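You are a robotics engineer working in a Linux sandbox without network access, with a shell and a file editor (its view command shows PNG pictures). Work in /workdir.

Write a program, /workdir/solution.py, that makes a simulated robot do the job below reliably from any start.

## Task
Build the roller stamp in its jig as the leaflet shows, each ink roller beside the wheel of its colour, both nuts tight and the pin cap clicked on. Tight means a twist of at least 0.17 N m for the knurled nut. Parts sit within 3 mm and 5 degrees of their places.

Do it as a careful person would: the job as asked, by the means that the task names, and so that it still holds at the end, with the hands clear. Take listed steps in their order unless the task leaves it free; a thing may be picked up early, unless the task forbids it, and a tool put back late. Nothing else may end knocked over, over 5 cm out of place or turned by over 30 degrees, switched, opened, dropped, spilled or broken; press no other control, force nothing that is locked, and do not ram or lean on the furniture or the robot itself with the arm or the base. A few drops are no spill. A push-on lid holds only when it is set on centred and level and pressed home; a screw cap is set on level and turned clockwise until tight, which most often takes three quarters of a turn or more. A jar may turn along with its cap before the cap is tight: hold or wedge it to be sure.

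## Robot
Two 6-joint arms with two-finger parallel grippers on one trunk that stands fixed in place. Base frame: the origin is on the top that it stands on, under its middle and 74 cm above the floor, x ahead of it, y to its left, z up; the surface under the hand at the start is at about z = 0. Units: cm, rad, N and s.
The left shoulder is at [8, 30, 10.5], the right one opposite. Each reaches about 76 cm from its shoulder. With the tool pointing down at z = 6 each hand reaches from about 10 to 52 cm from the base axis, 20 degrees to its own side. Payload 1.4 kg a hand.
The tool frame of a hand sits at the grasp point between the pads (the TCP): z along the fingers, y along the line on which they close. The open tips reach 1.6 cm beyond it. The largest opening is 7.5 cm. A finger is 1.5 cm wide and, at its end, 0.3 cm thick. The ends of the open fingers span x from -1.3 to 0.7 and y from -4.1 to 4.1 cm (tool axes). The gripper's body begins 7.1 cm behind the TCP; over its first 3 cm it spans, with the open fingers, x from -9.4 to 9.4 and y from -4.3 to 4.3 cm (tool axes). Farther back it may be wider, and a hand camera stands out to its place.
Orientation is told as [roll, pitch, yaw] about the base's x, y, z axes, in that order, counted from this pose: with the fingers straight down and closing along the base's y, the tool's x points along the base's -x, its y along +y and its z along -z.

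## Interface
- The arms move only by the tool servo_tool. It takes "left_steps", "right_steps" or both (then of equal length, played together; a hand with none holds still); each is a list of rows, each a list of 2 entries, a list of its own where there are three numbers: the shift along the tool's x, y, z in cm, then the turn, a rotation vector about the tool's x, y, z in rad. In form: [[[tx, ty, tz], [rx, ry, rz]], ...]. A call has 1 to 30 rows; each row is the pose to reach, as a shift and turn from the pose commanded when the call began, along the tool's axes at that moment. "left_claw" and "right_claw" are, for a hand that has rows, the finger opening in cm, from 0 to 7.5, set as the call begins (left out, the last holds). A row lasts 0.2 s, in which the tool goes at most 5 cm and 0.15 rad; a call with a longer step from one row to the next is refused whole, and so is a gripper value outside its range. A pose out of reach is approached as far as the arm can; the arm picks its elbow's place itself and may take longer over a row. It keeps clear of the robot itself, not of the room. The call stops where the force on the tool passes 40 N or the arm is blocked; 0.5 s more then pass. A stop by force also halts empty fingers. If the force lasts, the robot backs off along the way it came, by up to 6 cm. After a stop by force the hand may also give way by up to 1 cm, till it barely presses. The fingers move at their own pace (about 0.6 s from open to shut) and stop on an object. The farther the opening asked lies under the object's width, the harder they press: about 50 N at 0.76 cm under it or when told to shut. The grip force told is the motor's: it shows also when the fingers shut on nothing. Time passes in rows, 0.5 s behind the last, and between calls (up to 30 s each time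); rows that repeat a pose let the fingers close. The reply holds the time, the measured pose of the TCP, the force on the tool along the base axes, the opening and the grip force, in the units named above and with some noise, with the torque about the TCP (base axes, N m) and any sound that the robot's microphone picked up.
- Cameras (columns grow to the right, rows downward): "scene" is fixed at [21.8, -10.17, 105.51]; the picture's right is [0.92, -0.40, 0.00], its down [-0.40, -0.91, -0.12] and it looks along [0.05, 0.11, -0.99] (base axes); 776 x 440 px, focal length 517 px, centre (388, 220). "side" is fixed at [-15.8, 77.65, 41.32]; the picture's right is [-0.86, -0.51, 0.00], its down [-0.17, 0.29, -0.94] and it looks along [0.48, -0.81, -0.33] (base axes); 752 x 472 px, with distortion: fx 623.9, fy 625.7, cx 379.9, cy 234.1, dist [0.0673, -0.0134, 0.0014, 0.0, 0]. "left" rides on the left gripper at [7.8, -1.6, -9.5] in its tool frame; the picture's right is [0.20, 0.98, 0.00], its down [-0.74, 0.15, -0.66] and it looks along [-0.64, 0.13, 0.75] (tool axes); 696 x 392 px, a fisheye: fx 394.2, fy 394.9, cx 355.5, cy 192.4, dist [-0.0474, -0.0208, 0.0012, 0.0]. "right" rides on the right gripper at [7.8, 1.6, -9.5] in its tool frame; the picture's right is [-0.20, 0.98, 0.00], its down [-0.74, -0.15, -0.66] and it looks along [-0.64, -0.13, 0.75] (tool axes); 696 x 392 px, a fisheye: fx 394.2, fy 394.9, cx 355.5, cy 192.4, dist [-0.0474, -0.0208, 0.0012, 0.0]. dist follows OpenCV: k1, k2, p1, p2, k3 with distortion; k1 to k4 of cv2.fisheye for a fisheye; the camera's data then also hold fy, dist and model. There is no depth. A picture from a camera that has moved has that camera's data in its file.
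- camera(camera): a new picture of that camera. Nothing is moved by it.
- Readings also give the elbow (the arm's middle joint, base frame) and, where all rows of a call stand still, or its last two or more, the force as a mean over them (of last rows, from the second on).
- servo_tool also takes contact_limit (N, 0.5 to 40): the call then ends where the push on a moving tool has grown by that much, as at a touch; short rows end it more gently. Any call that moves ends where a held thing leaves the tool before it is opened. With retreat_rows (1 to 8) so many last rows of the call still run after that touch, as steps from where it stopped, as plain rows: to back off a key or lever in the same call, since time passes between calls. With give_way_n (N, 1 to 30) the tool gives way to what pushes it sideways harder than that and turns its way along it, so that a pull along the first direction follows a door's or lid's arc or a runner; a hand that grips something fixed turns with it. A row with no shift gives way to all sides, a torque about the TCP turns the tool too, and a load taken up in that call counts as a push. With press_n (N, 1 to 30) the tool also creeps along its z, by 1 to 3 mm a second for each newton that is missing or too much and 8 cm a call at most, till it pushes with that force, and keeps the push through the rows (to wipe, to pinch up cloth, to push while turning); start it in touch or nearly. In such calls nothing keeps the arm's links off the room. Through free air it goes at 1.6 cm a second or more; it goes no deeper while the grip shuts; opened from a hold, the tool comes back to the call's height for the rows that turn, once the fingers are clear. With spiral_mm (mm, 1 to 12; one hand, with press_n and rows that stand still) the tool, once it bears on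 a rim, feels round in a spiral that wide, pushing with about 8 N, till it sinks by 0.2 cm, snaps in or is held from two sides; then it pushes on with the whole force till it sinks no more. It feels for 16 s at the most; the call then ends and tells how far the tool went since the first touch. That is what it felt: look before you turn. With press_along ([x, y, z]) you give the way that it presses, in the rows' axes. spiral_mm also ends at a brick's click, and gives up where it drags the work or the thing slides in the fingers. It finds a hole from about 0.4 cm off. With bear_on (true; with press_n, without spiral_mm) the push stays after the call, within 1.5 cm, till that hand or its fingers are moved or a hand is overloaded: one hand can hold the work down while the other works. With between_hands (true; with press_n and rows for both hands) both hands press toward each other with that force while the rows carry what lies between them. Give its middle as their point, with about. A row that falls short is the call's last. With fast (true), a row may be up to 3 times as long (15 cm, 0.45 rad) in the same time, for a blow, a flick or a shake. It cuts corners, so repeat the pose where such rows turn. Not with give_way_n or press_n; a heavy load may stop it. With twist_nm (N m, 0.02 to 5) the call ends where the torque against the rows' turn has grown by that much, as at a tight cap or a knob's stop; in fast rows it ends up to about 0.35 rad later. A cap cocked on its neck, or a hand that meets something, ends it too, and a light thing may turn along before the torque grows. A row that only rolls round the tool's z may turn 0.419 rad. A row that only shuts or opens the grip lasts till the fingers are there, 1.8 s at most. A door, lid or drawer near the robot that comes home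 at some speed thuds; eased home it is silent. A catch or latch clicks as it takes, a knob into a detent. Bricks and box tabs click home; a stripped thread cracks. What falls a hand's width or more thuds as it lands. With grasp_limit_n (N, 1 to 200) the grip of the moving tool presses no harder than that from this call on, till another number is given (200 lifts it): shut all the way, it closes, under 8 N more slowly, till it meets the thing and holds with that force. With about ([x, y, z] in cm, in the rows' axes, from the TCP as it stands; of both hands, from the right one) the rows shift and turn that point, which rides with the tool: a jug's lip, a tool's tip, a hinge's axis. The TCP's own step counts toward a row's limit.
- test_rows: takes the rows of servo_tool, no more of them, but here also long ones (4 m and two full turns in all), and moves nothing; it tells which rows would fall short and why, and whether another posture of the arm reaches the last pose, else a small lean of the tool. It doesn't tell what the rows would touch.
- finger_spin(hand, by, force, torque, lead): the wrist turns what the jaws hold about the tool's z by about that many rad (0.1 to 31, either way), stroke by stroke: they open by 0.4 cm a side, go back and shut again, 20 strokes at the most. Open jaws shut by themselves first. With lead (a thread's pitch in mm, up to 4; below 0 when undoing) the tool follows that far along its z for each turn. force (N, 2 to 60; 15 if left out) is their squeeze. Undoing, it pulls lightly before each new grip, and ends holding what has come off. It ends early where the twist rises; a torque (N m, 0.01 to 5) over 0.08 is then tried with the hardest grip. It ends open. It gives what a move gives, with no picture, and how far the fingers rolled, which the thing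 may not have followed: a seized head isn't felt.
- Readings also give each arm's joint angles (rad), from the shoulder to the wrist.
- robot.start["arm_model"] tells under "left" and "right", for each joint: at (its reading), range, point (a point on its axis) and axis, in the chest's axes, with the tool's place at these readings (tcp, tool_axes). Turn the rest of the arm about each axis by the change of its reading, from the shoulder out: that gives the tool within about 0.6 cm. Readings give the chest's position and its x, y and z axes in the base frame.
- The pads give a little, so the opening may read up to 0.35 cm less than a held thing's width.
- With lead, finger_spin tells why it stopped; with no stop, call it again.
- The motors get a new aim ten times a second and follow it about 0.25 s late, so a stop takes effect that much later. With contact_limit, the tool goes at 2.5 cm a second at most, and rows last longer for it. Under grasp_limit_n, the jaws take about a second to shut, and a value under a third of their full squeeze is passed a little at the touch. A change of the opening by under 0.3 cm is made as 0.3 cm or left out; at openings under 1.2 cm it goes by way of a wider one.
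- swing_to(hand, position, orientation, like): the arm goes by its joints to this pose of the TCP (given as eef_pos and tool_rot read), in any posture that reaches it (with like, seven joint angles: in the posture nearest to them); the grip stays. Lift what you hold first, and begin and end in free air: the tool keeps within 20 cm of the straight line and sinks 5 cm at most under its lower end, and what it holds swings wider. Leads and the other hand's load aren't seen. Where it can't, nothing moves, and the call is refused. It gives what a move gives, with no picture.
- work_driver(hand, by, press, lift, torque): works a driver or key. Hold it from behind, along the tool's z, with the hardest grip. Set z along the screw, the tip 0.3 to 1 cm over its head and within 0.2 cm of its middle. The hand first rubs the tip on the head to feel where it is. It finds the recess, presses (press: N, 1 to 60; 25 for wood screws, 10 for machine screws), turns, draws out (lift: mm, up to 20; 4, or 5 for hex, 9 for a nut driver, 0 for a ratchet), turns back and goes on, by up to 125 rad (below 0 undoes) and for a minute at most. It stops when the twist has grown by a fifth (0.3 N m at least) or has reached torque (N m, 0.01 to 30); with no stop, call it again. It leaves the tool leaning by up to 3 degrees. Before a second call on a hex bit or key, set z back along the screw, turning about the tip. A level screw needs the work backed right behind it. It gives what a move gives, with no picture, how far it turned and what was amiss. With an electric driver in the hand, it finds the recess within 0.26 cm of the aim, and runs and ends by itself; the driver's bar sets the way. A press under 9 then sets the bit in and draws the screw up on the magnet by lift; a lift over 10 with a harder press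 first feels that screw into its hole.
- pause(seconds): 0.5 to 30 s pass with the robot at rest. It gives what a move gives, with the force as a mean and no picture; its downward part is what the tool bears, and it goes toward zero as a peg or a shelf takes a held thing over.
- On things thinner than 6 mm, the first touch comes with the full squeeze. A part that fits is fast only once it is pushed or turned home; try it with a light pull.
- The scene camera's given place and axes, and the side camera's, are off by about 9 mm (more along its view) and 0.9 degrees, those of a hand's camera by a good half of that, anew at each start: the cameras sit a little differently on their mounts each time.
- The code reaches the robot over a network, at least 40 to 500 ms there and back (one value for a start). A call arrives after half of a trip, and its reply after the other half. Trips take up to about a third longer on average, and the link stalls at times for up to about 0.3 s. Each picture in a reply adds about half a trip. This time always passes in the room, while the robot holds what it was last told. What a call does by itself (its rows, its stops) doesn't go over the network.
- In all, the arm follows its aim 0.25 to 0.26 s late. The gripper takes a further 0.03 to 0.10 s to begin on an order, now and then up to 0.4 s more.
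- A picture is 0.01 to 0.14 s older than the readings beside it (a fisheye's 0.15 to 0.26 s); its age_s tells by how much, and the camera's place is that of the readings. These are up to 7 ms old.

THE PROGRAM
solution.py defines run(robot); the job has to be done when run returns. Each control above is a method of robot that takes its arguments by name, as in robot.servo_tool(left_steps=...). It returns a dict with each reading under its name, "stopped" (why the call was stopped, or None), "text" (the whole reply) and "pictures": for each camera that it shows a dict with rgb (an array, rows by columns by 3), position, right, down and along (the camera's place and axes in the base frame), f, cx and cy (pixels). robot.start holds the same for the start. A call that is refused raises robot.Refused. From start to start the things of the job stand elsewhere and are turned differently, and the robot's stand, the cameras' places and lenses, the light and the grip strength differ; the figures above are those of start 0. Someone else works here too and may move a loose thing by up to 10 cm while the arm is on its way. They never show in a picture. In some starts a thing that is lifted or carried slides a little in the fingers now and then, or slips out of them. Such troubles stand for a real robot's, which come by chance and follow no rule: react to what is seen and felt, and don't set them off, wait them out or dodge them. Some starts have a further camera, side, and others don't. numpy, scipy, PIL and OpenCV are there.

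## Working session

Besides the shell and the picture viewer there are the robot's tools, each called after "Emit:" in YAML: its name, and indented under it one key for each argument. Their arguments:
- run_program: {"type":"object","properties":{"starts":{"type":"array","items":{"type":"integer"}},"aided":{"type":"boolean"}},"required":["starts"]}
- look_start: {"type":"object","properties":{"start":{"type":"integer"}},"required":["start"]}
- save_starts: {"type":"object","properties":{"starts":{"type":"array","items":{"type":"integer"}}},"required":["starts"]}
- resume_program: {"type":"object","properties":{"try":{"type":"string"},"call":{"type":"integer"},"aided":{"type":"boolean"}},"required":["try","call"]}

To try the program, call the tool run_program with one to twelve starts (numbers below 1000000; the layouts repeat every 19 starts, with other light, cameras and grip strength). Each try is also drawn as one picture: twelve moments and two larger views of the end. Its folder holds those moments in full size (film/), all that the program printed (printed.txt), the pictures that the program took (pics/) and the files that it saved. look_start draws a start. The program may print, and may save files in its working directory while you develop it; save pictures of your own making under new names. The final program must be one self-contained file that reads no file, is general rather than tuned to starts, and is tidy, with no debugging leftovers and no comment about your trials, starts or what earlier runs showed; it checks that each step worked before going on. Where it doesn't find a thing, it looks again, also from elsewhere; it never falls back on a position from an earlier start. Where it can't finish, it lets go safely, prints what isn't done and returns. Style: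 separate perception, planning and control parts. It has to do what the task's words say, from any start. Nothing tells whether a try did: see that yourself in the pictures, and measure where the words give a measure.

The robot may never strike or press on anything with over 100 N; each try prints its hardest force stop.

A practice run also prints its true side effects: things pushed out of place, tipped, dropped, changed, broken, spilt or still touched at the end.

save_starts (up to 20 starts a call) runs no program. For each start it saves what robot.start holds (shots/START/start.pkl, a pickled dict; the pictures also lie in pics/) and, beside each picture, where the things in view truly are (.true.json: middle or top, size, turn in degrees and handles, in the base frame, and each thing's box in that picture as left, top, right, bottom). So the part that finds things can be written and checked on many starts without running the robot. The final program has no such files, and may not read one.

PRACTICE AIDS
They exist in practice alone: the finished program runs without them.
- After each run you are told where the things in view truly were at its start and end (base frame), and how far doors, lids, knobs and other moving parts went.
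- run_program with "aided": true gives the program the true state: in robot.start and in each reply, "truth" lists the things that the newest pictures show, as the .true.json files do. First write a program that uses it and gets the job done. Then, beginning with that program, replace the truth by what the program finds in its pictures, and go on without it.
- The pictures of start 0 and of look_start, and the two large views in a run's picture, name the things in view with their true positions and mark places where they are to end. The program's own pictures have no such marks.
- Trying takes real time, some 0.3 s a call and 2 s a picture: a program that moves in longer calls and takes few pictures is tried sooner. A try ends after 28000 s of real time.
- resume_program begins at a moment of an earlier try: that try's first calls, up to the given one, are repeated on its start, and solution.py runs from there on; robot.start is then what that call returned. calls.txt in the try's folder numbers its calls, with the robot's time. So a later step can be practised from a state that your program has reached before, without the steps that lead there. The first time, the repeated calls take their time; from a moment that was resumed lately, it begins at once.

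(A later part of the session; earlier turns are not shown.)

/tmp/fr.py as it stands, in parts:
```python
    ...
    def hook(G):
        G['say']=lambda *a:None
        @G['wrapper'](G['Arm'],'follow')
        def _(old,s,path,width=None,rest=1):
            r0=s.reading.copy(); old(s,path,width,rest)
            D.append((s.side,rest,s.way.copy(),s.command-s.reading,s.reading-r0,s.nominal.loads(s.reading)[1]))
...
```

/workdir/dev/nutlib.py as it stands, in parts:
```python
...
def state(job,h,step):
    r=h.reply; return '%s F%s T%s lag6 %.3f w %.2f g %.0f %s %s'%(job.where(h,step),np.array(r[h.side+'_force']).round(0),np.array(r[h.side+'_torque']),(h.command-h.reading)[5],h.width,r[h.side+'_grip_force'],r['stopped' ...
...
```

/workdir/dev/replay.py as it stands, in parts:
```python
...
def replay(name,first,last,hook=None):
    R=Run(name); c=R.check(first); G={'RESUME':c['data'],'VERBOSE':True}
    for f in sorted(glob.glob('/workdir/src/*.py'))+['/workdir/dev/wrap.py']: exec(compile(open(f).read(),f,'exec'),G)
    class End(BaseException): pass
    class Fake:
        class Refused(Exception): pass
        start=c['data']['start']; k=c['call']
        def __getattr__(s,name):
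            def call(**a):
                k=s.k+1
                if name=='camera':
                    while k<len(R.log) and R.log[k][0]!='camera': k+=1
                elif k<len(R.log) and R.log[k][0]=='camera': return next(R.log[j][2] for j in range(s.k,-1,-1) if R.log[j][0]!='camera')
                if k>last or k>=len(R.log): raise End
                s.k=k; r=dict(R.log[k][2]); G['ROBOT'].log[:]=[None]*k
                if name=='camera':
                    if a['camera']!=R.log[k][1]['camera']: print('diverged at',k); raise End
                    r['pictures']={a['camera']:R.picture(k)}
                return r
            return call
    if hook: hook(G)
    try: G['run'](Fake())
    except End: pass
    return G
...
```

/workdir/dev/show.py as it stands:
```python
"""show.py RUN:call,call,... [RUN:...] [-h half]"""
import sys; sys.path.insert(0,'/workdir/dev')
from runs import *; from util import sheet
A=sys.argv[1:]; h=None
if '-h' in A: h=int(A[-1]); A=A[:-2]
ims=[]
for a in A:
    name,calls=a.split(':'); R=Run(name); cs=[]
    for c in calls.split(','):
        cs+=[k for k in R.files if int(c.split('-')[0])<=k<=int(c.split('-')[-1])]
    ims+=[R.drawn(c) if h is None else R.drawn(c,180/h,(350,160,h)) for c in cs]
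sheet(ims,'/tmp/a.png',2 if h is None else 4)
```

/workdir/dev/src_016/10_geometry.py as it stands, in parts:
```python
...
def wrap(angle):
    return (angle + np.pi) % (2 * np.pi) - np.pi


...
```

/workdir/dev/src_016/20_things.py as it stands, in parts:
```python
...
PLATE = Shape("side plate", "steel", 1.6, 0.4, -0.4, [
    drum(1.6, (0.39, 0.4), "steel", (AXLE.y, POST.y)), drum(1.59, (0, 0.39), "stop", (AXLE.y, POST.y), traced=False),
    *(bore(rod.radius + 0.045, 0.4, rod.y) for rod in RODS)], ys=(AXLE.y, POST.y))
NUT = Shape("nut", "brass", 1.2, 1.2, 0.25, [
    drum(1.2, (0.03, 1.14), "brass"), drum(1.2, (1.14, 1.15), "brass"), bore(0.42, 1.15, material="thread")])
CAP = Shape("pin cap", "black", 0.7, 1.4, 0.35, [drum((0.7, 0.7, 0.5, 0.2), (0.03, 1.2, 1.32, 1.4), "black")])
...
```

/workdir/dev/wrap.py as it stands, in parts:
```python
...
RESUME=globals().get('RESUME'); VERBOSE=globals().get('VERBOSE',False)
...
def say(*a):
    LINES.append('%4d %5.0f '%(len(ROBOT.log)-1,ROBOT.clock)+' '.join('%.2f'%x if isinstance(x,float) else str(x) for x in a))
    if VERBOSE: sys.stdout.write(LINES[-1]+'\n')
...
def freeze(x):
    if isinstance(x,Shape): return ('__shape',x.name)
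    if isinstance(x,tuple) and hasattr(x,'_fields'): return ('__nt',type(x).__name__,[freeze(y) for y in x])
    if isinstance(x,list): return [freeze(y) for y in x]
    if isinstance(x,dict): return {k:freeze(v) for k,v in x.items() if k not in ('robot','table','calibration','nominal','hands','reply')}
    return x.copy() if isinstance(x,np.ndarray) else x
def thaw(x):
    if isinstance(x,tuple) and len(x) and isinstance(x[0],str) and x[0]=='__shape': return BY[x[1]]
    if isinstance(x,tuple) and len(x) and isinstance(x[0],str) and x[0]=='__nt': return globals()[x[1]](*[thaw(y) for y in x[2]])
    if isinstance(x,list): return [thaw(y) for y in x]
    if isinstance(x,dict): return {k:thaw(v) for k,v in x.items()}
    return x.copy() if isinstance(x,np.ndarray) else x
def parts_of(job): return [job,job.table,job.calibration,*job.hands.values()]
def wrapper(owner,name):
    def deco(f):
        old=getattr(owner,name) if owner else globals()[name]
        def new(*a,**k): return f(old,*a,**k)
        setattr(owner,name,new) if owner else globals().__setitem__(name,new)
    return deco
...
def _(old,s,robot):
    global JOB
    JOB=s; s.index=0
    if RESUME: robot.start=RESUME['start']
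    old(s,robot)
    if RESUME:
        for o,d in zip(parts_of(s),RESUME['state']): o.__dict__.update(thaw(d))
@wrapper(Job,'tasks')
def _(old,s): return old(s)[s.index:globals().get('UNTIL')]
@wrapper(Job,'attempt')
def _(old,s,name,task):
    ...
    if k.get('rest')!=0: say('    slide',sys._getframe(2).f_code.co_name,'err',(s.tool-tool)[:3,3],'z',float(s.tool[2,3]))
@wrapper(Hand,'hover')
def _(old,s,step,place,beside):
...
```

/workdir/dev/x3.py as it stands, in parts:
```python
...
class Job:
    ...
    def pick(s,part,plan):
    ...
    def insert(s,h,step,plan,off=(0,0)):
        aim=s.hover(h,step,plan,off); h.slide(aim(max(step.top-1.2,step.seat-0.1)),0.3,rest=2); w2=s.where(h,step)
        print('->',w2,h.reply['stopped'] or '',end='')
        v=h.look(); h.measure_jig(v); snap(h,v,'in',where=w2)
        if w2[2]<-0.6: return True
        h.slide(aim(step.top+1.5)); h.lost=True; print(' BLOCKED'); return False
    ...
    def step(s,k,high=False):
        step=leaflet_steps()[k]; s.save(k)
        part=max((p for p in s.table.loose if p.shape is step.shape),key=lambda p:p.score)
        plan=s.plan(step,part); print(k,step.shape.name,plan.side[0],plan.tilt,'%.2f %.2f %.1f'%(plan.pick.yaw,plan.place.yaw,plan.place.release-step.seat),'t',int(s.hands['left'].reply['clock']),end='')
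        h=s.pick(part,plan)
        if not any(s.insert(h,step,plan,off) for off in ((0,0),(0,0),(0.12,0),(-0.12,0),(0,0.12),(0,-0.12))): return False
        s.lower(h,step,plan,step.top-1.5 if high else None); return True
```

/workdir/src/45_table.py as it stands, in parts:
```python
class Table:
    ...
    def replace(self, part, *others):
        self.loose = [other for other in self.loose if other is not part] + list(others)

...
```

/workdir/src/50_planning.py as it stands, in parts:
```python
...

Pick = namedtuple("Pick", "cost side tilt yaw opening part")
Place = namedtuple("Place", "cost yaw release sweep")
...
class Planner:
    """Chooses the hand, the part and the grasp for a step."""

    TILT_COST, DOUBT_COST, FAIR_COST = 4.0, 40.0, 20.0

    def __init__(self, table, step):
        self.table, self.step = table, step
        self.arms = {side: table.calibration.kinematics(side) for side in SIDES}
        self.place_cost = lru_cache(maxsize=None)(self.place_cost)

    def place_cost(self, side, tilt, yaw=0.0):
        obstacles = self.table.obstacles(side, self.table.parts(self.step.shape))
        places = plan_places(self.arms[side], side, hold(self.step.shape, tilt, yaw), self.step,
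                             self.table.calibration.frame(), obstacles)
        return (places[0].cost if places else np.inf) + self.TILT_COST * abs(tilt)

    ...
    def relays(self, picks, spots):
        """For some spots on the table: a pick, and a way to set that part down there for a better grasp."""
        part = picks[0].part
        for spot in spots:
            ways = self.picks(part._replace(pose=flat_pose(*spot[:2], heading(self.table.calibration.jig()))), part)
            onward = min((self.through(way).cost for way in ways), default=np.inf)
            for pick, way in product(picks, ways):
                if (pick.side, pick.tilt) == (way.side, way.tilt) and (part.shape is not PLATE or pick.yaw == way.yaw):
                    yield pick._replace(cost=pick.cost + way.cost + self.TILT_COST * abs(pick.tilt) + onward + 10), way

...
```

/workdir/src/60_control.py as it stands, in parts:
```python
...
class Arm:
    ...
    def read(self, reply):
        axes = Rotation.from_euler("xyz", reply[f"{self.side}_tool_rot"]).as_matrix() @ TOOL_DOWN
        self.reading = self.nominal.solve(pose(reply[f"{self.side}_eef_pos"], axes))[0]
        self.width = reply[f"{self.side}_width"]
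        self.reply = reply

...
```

```bash
cd /workdir && python - <<'E'
exec(open('/dev/stdin').read()) if 0 else None
def sub(f,a,b,n=1):
    s=open('src/'+f).read(); assert s.count(a)>=1,(f,a); assert n==0 or s.count(a)==n,(f,a,s.count(a)); open('src/'+f,'w').write(s.replace(a,b))
f='50_planning.py'
sub(f,'self.TILT_COST * abs(tilt)','tilt_cost(tilt)')
sub(f,'self.TILT_COST * abs(pick.tilt)','tilt_cost(pick.tilt)')
sub(f,'TILT_COST, DOUBT_COST, FAIR_COST = 4.0, 40.0, 20.0','DOUBT_COST, FAIR_COST = 40.0, 20.0')
sub(f,'''Pick = namedtuple(''','''def tilt_cost(tilt):
    """Upright is best; tilted back, the camera looks down too steeply to tell heights well."""
    return 4.0 * abs(tilt) + 3.0 * (tilt < 0)


Pick = namedtuple(''')
E
cat > dev/sub.py <<'E'
def sub(f,a,b,n=1):
    import glob
    f=glob.glob('/workdir/src/'+f+'*')[0]
    s=open(f).read(); assert s.count(a)>=1,(f,a); assert n==0 or s.count(a)==n,(f,a,s.count(a)); open(f,'w').write(s.replace(a,b))
def between(f,a,b,new):
    import glob
    f=glob.glob('/workdir/src/'+f+'*')[0]
    s=open(f).read(); i=s.index(a); j=s.index(b,i) if b else len(s); open(f,'w').write(s[:i]+new+s[j:])
E
python - <<'E'
s=open('/workdir/dev/wrap.py').read()
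s=s.replace("""        for o,d in zip(parts_of(s),RESUME['state']): o.__dict__.update(thaw(d))
""","""        for o,d in zip(parts_of(s),RESUME['state']): o.__dict__.update(thaw(d))
        c=s.calibration
        if len(c.state)==75: c.state=np.insert(c.state,9,0); c.spread=np.insert(np.insert(c.spread,9,0,0),9,0,1)
""").replace("'hands','reply')","'hands','reply','parked')")
s=s.replace("""@wrapper(Hand,'hover')""","""@wrapper(Hand,'land')
def _(old,s,tool,*a,**k):
    try: old(s,tool,*a,**k)
    finally:
        e=np.linalg.norm((s.tool-tool)[:3,3])
        if e>0.5: say('    land',sys._getframe(2).f_code.co_name,'err',(s.tool-tool)[:3,3])
@wrapper(Hand,'measure_jig')
def _(old,s,view,step=None):
    r=old(s,view,step)
    if step and r and step.shape in (NUT,CAP,PLATE): say('    height',float(s.calibration.state[9]-step.seat))
    return r
@wrapper(Hand,'hover')""")
open('/workdir/dev/wrap.py','w').write(s)
E
(for a in "016_start1 486 512" "016_start3 450 477" "016_start6 476 502"; do echo $a; python dev/replay.py $a 2>&1 | grep -vE "slide|hover" | cut -c1-130; done > /tmp/p1.txt &
for a in "016_start2 430 440" "016_start18 463 470" "016_start11 472 482" "016_start11 545 592" ; do echo $a; python dev/replay.py $a 2>&1 | grep -vE "slide|hover" | cut -c1-130; done > /tmp/p2.txt; wait); cat /tmp/p1.txt /tmp/p2.txt
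```

```text
016_start1 486 512
   0     0 == 15 mounting the grip
 472     0 NEW side plate [43.62  7.43] 1.00
 472     0 NEW pin cap [ 24.24 -20.64] 0.95
 472     0 NEW nut [ 46.69 -12.47] 0.91
 472     0 NEW nut [45.86 -3.69] 0.91
 475  1013     near nut(58.9,31.4)47
 478  1018     near nut(58.9,29.7)65
 481  1024     near nut(45.9,-3.4)96 pin cap(42.0,2.0)95 nut(46.7,-12.2)95 pin cap(41.7,6.7)73 pin cap(41.5,12.8)67
 484  1030     near pin cap(23.9,-19.8)93 grip(27.7,0.2)91 pin cap(28.8,4.5)65 grip(24.7,4.9)62 nut(58.8,39.7)55
 486  1038 take grip right tilt 0.32 yaw 1.05 [27.72  0.2 ] score 0.91 cost 1.69
 488  1047     land take err [ 2.59  4.14 -0.06]
 488  1047 !! mounting the grip: something holds up the right hand
 491  1047 == 15 mounting the grip
diverged at 489
016_start3 450 477
   0     0 == 15 mounting the grip
 450   826 NEW side plate [43.87  6.19] 1.00
 450   826 NEW pin cap [ 33.79 -30.4 ] 0.94
 450   826 NEW nut [ 42.79 -18.37] 0.93
 450   826 NEW nut [43.81 -6.74] 0.92
 450   826 NEW grip [ 26.16 -19.41] 0.88
 450   826 NEW pin cap [41.56  0.96] 0.78
 450   826 NEW pin cap [41.82 11.63] 0.76
 450   826 take grip right tilt 0.32 yaw 0.52 [ 26.16 -19.41] score 0.88 cost 1.64
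 452   834     land take err [ 4.32  2.36 -0.07]
 452   834 !! mounting the grip: something holds up the right hand
 454   834 == 15 mounting the grip
diverged at 453
016_start6 476 502
   0     0 == 15 mounting the grip
 462     0 NEW side plate [42.77  7.05] 1.00
 462     0 NEW pin cap [ 26.94 -21.61] 0.94
 462     0 NEW nut [38.9  -4.98] 0.84
 462     0 NEW nut [46.68 -8.05] 0.83
 465  1013     near
 468  1019     near
 471  1024     near nut(46.3,-7.9)95 nut(39.0,-5.1)85 pin cap(40.3,12.4)78 grip(26.4,-9.3)73 pin cap(40.3,10.0)71
 474  1030     near pin cap(26.1,-20.5)95 grip(26.4,-5.2)89 grip(25.6,-3.8)85 nut(37.4,-3.7)77 pin cap(27.4,13.1)64
 476  1041 take grip right tilt 0.32 yaw 0.52 [26.36 -5.23] score 0.89 cost 1.65
 478  1048     land take err [4.62 2.4  0.01]
 478  1048 !! mounting the grip: something holds up the right hand
 481  1048 == 15 mounting the grip
diverged at 479
016_start2 430 440
   0     0 == 15 mounting the grip
 432   805 NEW side plate [43.27  6.69] 1.00
 432   805 NEW pin cap [ 15.75 -22.7 ] 0.93
 432   805 NEW nut [46.07 -5.33] 0.84
 432   805 NEW nut [ 46.41 -14.87] 0.83
 432   805 NEW grip [ 42.09 -18.68] 0.80
 432   805 take grip right tilt 0.32 yaw 0.35 [ 42.09 -18.68] score 0.80 cost 1.64
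 434   813     land take err [ 4.4   1.69 -0.05]
 434   813 !! mounting the grip: something holds up the right hand
 436   813 == 15 mounting the grip
diverged at 435
016_start18 463 470
   0     0 == 15 mounting the grip
 463   883 NEW side plate [43.92 36.78] 1.00
 463   883 NEW pin cap [24.4  -0.49] 0.94
 463   883 NEW nut [46.77  4.86] 0.84
 463   883 NEW grip [56.77  5.73] 0.83
 463   883 NEW nut [48.24 23.09] 0.79
 463   883 take grip left tilt 0.60 yaw -0.35 [56.77  5.73] score 0.83 cost 3.47
 465   892     land take err [ 4.29 -1.5  -0.26]
 465   892 !! mounting the grip: something holds up the left hand
 467   892 == 15 mounting the grip
diverged at 466
016_start11 472 482
   0     0 == 15 mounting the grip
 475  1052 NEW nut [47.25  5.06] 0.96
 475  1052 NEW pin cap [ 24.63 -16.22] 0.95
 475  1052 NEW nut [48.17 -0.11] 0.92
 475  1052 NEW side plate [44.15 17.06] 0.86
 475  1052 NEW grip [ 29.57 -19.42] 0.84
 475  1052 take grip right tilt 0.45 yaw 0.35 [ 29.57 -19.42] score 0.84 cost 2.12
 477  1061     land take err [ 4.34  1.61 -0.1 ]
 477  1061 !! mounting the grip: something holds up the right hand
 479  1061 == 15 mounting the grip
diverged at 478
016_start11 545 592
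   0     0 == 15 mounting the grip
 537     0 NEW nut [47.25  5.06] 0.96
 537     0 NEW pin cap [ 24.63 -16.22] 0.94
 537     0 NEW nut [48.17 -0.11] 0.92
 537     0 NEW side plate [44.15 17.05] 0.86
 537     0 NEW grip [ 29.57 -19.42] 0.84
 540  1202     near nut(46.3,5.5)95 nut(47.3,0.4)90
 543  1208     near nut(46.7,5.5)88 nut(47.7,0.4)81 pin cap(59.5,33.6)69
 546  1214     near nut(46.8,5.2)96 nut(47.8,0.1)96 pin cap(24.5,-15.9)94 pin cap(41.6,16.8)89 pin cap(41.5,22.4)77
 549  1220     near pin cap(24.3,-15.8)95 nut(46.5,5.4)94
 552  1226     near pin cap(41.7,22.7)62
 555  1232     near pin cap(24.5,-16.2)96 grip(29.3,-19.7)88 nut(47.9,0.0)88 nut(47.0,5.4)82 grip(28.4,-18.0)79
 560  1245     near nut(47.5,-0.2)89 grip(29.1,-19.5)86 nut(46.5,5.1)79 grip(31.2,-18.5)74 nut(32.0,-34.3)51
 563  1251     near
 566  1257     near nut(46.9,5.1)97 nut(47.8,-0.1)96 side pla(43.8,17.0)78
 569  1263     near pin cap(24.4,-16.3)95 grip(29.3,-19.6)91 grip(31.2,-18.8)71 nut(37.5,-28.4)65 pin cap(41.7,14.1)64
 572  1268     near pin cap(24.5,-16.3)91 nut(47.3,5.2)90 grip(29.6,-19.4)89 nut(47.8,0.3)87 grip(31.3,-19.0)73
 575  1274     near nut(48.1,-0.1)89 pin cap(42.3,14.2)75 pin cap(42.5,19.9)63
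 575  1274 take grip right tilt 0.45 yaw 0.35 [ 29.6 -19.4] score 0.87 cost 2.12
 577  1281     land take err [4.18 1.41 0.04]
 577  1281 !! mounting the grip: something holds up the right hand
 579  1281 == 15 mounting the grip
diverged at 578
```

```bash
cd /workdir && python - <<'E'
s=open('dev/replay.py').read()
s=s.replace("    if hook: hook(G)\n","    if hook: hook(G)\n    if name<'017': G['plan_first_look']=lambda k,p,o: G['shifted'](G['grasp'](p.part,p.tilt,p.yaw),G['UP']*(G['headroom'](p.part.shape)+3))\n")
open('dev/replay.py','w').write(s)
E
(for a in "016_start1 486 512" "016_start3 450 477" "016_start6 476 502"; do echo $a; python dev/replay.py $a 2>&1 | grep -vE "slide|hover|NEW|near" | cut -c1-130; done > /tmp/p1.txt &
for a in "016_start2 430 440" "016_start18 463 470" "016_start11 472 482" "016_start11 545 592" ; do echo $a; python dev/replay.py $a 2>&1 | grep -vE "slide|hover|NEW|near" | cut -c1-130; done > /tmp/p2.txt; wait); cat /tmp/p1.txt /tmp/p2.txt; python dev/show.py 016_start1:472,481
```

```text
016_start1 486 512
   0     0 == 15 mounting the grip
 486  1038 take grip right tilt 0.32 yaw 1.05 [27.72  0.2 ] score 0.91 cost 1.69
 489  1047     part 0.64/149 x2 7 LOW
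 492  1051     part 0.54/199 x2 0 LOW
 498  1062 !! it.x),'LOW' if fit.support<0.65 else '')
              ~~~~~~~~~~~~~~~^^^
IndexError: list index out of range

 498  1062 Traceback (most recent call last):
  File "/workdir/dev/wrap.py", line 116, in run
    try: _run(ROBOT)
         ~~~~^^^^^^^
  File "/workdir/src/70_job.py", line 156, in run
    while tasks and job.attempt(*tasks[0]):
                    ~~~~~~~~~~~^^^^^^^^^^^
  File "/workdir/dev/wrap.py", line 43, in new
    def new(*a,**k): return f(old,*a,**k)
                            ~^^^^^^^^^^^^
  File "/workdir/dev/wrap.py", line 62, in _
    r=old(s,name,noted); s.index+=1; return r
  File "/workdir/src/70_job.py", line 145, in attempt
    task()
    ~~~~^^
  File "/workdir/dev/wrap.py", line 61, in noted
    note('check',index=s.index,data=dict(start=ROBOT.start,state=[freeze(o.__dict__) for o in parts_of(s)])); say('==',s.index,nam
                                                                                                                                  
  File "/workdir/src/70_job.py", line 109, in mount
    hand = self.fetch(step)
  File "/workdir/src/70_job.py", line 100, in fetch
    hand.take(pick)
    ~~~~~~~~~^^^^^^
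  File "/workdir/dev/wrap.py", line 43, in new
    def new(*a,**k): return f(old,*a,**k)
                            ~^^^^^^^^^^^^
  File "/workdir/dev/wrap.py", line 86, in _
    say('take',pick.part.shape.name,pick.side,'tilt',pick.tilt,'yaw',float(pick.yaw),pick.part.pose[:2,3],'score',float(pick.part.
                                                                                                                                  
  File "/workdir/src/65_hand.py", line 169, in take
    self.measure_load(self.look())
    ~~~~~~~~~~~~~~~~~^^^^^^^^^^^^^
  File "/workdir/dev/wrap.py", line 43, in new
    def new(*a,**k): return f(old,*a,**k)
                            ~^^^^^^^^^^^^
  File "/workdir/dev/wrap.py", line 89, in _
    h=s.held.copy(); old(s,view); d=s.held@inverse(h); say('    held shift',(s.held-h)[:3,3],'turn',rot_log(d[:3,:3]),'w',float(s.
                     ~~~^^^^^^^^
  File "/workdir/src/65_hand.py", line 109, in measure_load
    held, support = fit_load(view, self.shape, self.held, mount, moved(finger_solids(self.width), inverse(mount)) + around)
                    ~~~~~~~~^^^^^^^^^^^^^^^^^^^^^^^^^^^^^^^^^^^^^^^^^^^^^^^^^^^^^^^^^^^^^^^^^^^^^^^^^^^^^^^^^^^^^^^^^^^^^^^
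  File "/workdir/src/35_finding.py", line 220, in fit_load
  File "/workdir/src/35_finding.py", line 217, in attempt
    fit = fit_outline(view, [shape.solids], lambda x: [inverse(mount) @ at(x)], 6, fixed)
  File "/workdir/dev/wrap.py", line 43, in new
    def new(*a,**k): return f(old,*a,**k)
                            ~^^^^^^^^^^^^
  File "/workdir/dev/wrap.py", line 70, in _
    say('   ',kind.split('_')[1],'%.2f/%d x2 %.0f'%(fit.support,fit.count,fit.x@fit.x),'LOW' if fit.support<0.65 else '')
              ~~~~~~~~~~~~~~~^^^
IndexError: list index out of range

016_start3 450 477
   0     0 == 15 mounting the grip
 450   826 take grip right tilt 0.32 yaw 0.52 [ 26.16 -19.41] score 0.88 cost 1.64
 453   834     part 0.73/157 x2 1 
 456   838     part 0.72/206 x2 0 
 457   839 !! mounting the grip: the fingers met something beside the grip
 460   846 == 15 mounting the grip
diverged at 463
016_start6 476 502
   0     0 == 15 mounting the grip
 476  1041 take grip right tilt 0.32 yaw 0.52 [26.36 -5.23] score 0.89 cost 1.65
 479  1048     part 0.65/158 x2 9 
 481  1053     land take err [ 0.57 -0.41 -0.12]
 482  1053     part 0.76/212 x2 1 
 484  1056     land take err [ 0.47 -0.26  0.13]
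 488  1064 !! it.x),'LOW' if fit.support<0.65 else '')
              ~~~~~~~~~~~~~~~^^^
IndexError: list index out of range

 488  1064 Traceback (most recent call last):
  File "/workdir/dev/wrap.py", line 116, in run
    try: _run(ROBOT)
         ~~~~^^^^^^^
  File "/workdir/src/70_job.py", line 156, in run
    while tasks and job.attempt(*tasks[0]):
                    ~~~~~~~~~~~^^^^^^^^^^^
  File "/workdir/dev/wrap.py", line 43, in new
    def new(*a,**k): return f(old,*a,**k)
                            ~^^^^^^^^^^^^
  File "/workdir/dev/wrap.py", line 62, in _
    r=old(s,name,noted); s.index+=1; return r
  File "/workdir/src/70_job.py", line 145, in attempt
    task()
    ~~~~^^
  File "/workdir/dev/wrap.py", line 61, in noted
    note('check',index=s.index,data=dict(start=ROBOT.start,state=[freeze(o.__dict__) for o in parts_of(s)])); say('==',s.index,nam
                                                                                                                                  
  File "/workdir/src/70_job.py", line 109, in mount
    hand = self.fetch(step)
  File "/workdir/src/70_job.py", line 100, in fetch
    hand.take(pick)
    ~~~~~~~~~^^^^^^
  File "/workdir/dev/wrap.py", line 43, in new
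    def new(*a,**k): return f(old,*a,**k)
                            ~^^^^^^^^^^^^
  File "/workdir/dev/wrap.py", line 86, in _
    say('take',pick.part.shape.name,pick.side,'tilt',pick.tilt,'yaw',float(pick.yaw),pick.part.pose[:2,3],'score',float(pick.part.
                                                                                                                                  
  File "/workdir/src/65_hand.py", line 169, in take
    self.measure_load(self.look())
    ~~~~~~~~~~~~~~~~~^^^^^^^^^^^^^
  File "/workdir/dev/wrap.py", line 43, in new
    def new(*a,**k): return f(old,*a,**k)
                            ~^^^^^^^^^^^^
  File "/workdir/dev/wrap.py", line 89, in _
    h=s.held.copy(); old(s,view); d=s.held@inverse(h); say('    held shift',(s.held-h)[:3,3],'turn',rot_log(d[:3,:3]),'w',float(s.
                     ~~~^^^^^^^^
  File "/workdir/src/65_hand.py", line 109, in measure_load
    held, support = fit_load(view, self.shape, self.held, mount, moved(finger_solids(self.width), inverse(mount)) + around)
                    ~~~~~~~~^^^^^^^^^^^^^^^^^^^^^^^^^^^^^^^^^^^^^^^^^^^^^^^^^^^^^^^^^^^^^^^^^^^^^^^^^^^^^^^^^^^^^^^^^^^^^^^
  File "/workdir/src/35_finding.py", line 220, in fit_load
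  File "/workdir/src/35_finding.py", line 217, in attempt
    fit = fit_outline(view, [shape.solids], lambda x: [inverse(mount) @ at(x)], 6, fixed)
  File "/workdir/dev/wrap.py", line 43, in new
    def new(*a,**k): return f(old,*a,**k)
                            ~^^^^^^^^^^^^
  File "/workdir/dev/wrap.py", line 70, in _
    say('   ',kind.split('_')[1],'%.2f/%d x2 %.0f'%(fit.support,fit.count,fit.x@fit.x),'LOW' if fit.support<0.65 else '')
              ~~~~~~~~~~~~~~~^^^
IndexError: list index out of range

016_start2 430 440
   0     0 == 15 mounting the grip
 432   805 take grip right tilt 0.32 yaw 0.35 [ 42.09 -18.68] score 0.80 cost 1.64
 435   813     part 0.77/154 x2 1 
 437   818     land take err [-27.26 -25.11   6.87]
 437   818 !! mounting the grip: something holds up the right hand
 437   818 == 15 mounting the grip
 438   818 take grip right tilt 0.32 yaw -0.87 [ 42.09 -18.68] score 0.80 cost 1.79
 441   824     land take err [-27.42 -25.56   4.39]
 441   824 !! mounting the grip: something holds up the right hand
 441   824 == 15 mounting the grip
016_start18 463 470
   0     0 == 15 mounting the grip
 463   883 take grip left tilt 0.60 yaw -0.35 [56.77  5.73] score 0.83 cost 3.47
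 466   892     part 0.61/166 x2 0 LOW
 466   892 !! mounting the grip: there is no room to take the grip
 468   899 == 15 mounting the grip
 469   899 take grip left tilt 0.60 yaw -0.52 [56.77  5.73] score 0.83 cost 17.13
 470   903     land take err [-36.37  26.77   5.6 ]
016_start11 472 482
   0     0 == 15 mounting the grip
 475  1052 take grip right tilt 0.45 yaw 0.35 [ 29.57 -19.42] score 0.84 cost 2.12
 478  1061     part 0.83/152 x2 2 
 480  1068     land take err [-15.05 -24.43   7.3 ]
 480  1068 !! mounting the grip: something holds up the right hand
 480  1068 == 15 mounting the grip
 481  1068 take grip right tilt 0.45 yaw 1.57 [ 29.57 -19.42] score 0.84 cost 2.20
 482  1075     land take err [-0.35  0.5   1.24]
016_start11 545 592
   0     0 == 15 mounting the grip
 575  1274 take grip right tilt 0.45 yaw 0.35 [ 29.6 -19.4] score 0.87 cost 2.12
 578  1281     part 0.92/146 x2 9 
 581  1286     part 0.85/196 x2 0 
 587  1297 !! it.x),'LOW' if fit.support<0.65 else '')
              ~~~~~~~~~~~~~~~^^^
IndexError: list index out of range

 587  1297 Traceback (most recent call last):
  File "/workdir/dev/wrap.py", line 116, in run
    try: _run(ROBOT)
         ~~~~^^^^^^^
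  File "/workdir/src/70_job.py", line 156, in run
    while tasks and job.attempt(*tasks[0]):
                    ~~~~~~~~~~~^^^^^^^^^^^
  File "/workdir/dev/wrap.py", line 43, in new
    def new(*a,**k): return f(old,*a,**k)
                            ~^^^^^^^^^^^^
  File "/workdir/dev/wrap.py", line 62, in _
    r=old(s,name,noted); s.index+=1; return r
  File "/workdir/src/70_job.py", line 145, in attempt
    task()
    ~~~~^^
  File "/workdir/dev/wrap.py", line 61, in noted
    note('check',index=s.index,data=dict(start=ROBOT.start,state=[freeze(o.__dict__) for o in parts_of(s)])); say('==',s.index,nam
                                                                                                                                  
  File "/workdir/src/70_job.py", line 109, in mount
    hand = self.fetch(step)
  File "/workdir/src/70_job.py", line 100, in fetch
    hand.take(pick)
    ~~~~~~~~~^^^^^^
  File "/workdir/dev/wrap.py", line 43, in new
    def new(*a,**k): return f(old,*a,**k)
                            ~^^^^^^^^^^^^
  File "/workdir/dev/wrap.py", line 86, in _
    say('take',pick.part.shape.name,pick.side,'tilt',pick.tilt,'yaw',float(pick.yaw),pick.part.pose[:2,3],'score',float(pick.part.
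                                                                                                                                  
  File "/workdir/src/65_hand.py", line 169, in take
    self.measure_load(self.look())
    ~~~~~~~~~~~~~~~~~^^^^^^^^^^^^^
  File "/workdir/dev/wrap.py", line 43, in new
    def new(*a,**k): return f(old,*a,**k)
                            ~^^^^^^^^^^^^
  File "/workdir/dev/wrap.py", line 89, in _
    h=s.held.copy(); old(s,view); d=s.held@inverse(h); say('    held shift',(s.held-h)[:3,3],'turn',rot_log(d[:3,:3]),'w',float(s.
                     ~~~^^^^^^^^
  File "/workdir/src/65_hand.py", line 109, in measure_load
    held, support = fit_load(view, self.shape, self.held, mount, moved(finger_solids(self.width), inverse(mount)) + around)
                    ~~~~~~~~^^^^^^^^^^^^^^^^^^^^^^^^^^^^^^^^^^^^^^^^^^^^^^^^^^^^^^^^^^^^^^^^^^^^^^^^^^^^^^^^^^^^^^^^^^^^^^^
  File "/workdir/src/35_finding.py", line 220, in fit_load
  File "/workdir/src/35_finding.py", line 217, in attempt
    fit = fit_outline(view, [shape.solids], lambda x: [inverse(mount) @ at(x)], 6, fixed)
  File "/workdir/dev/wrap.py", line 43, in new
    def new(*a,**k): return f(old,*a,**k)
                            ~^^^^^^^^^^^^
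  File "/workdir/dev/wrap.py", line 70, in _
    say('   ',kind.split('_')[1],'%.2f/%d x2 %.0f'%(fit.support,fit.count,fit.x@fit.x),'LOW' if fit.support<0.65 else '')
              ~~~~~~~~~~~~~~~^^^
IndexError: list index out of range
```

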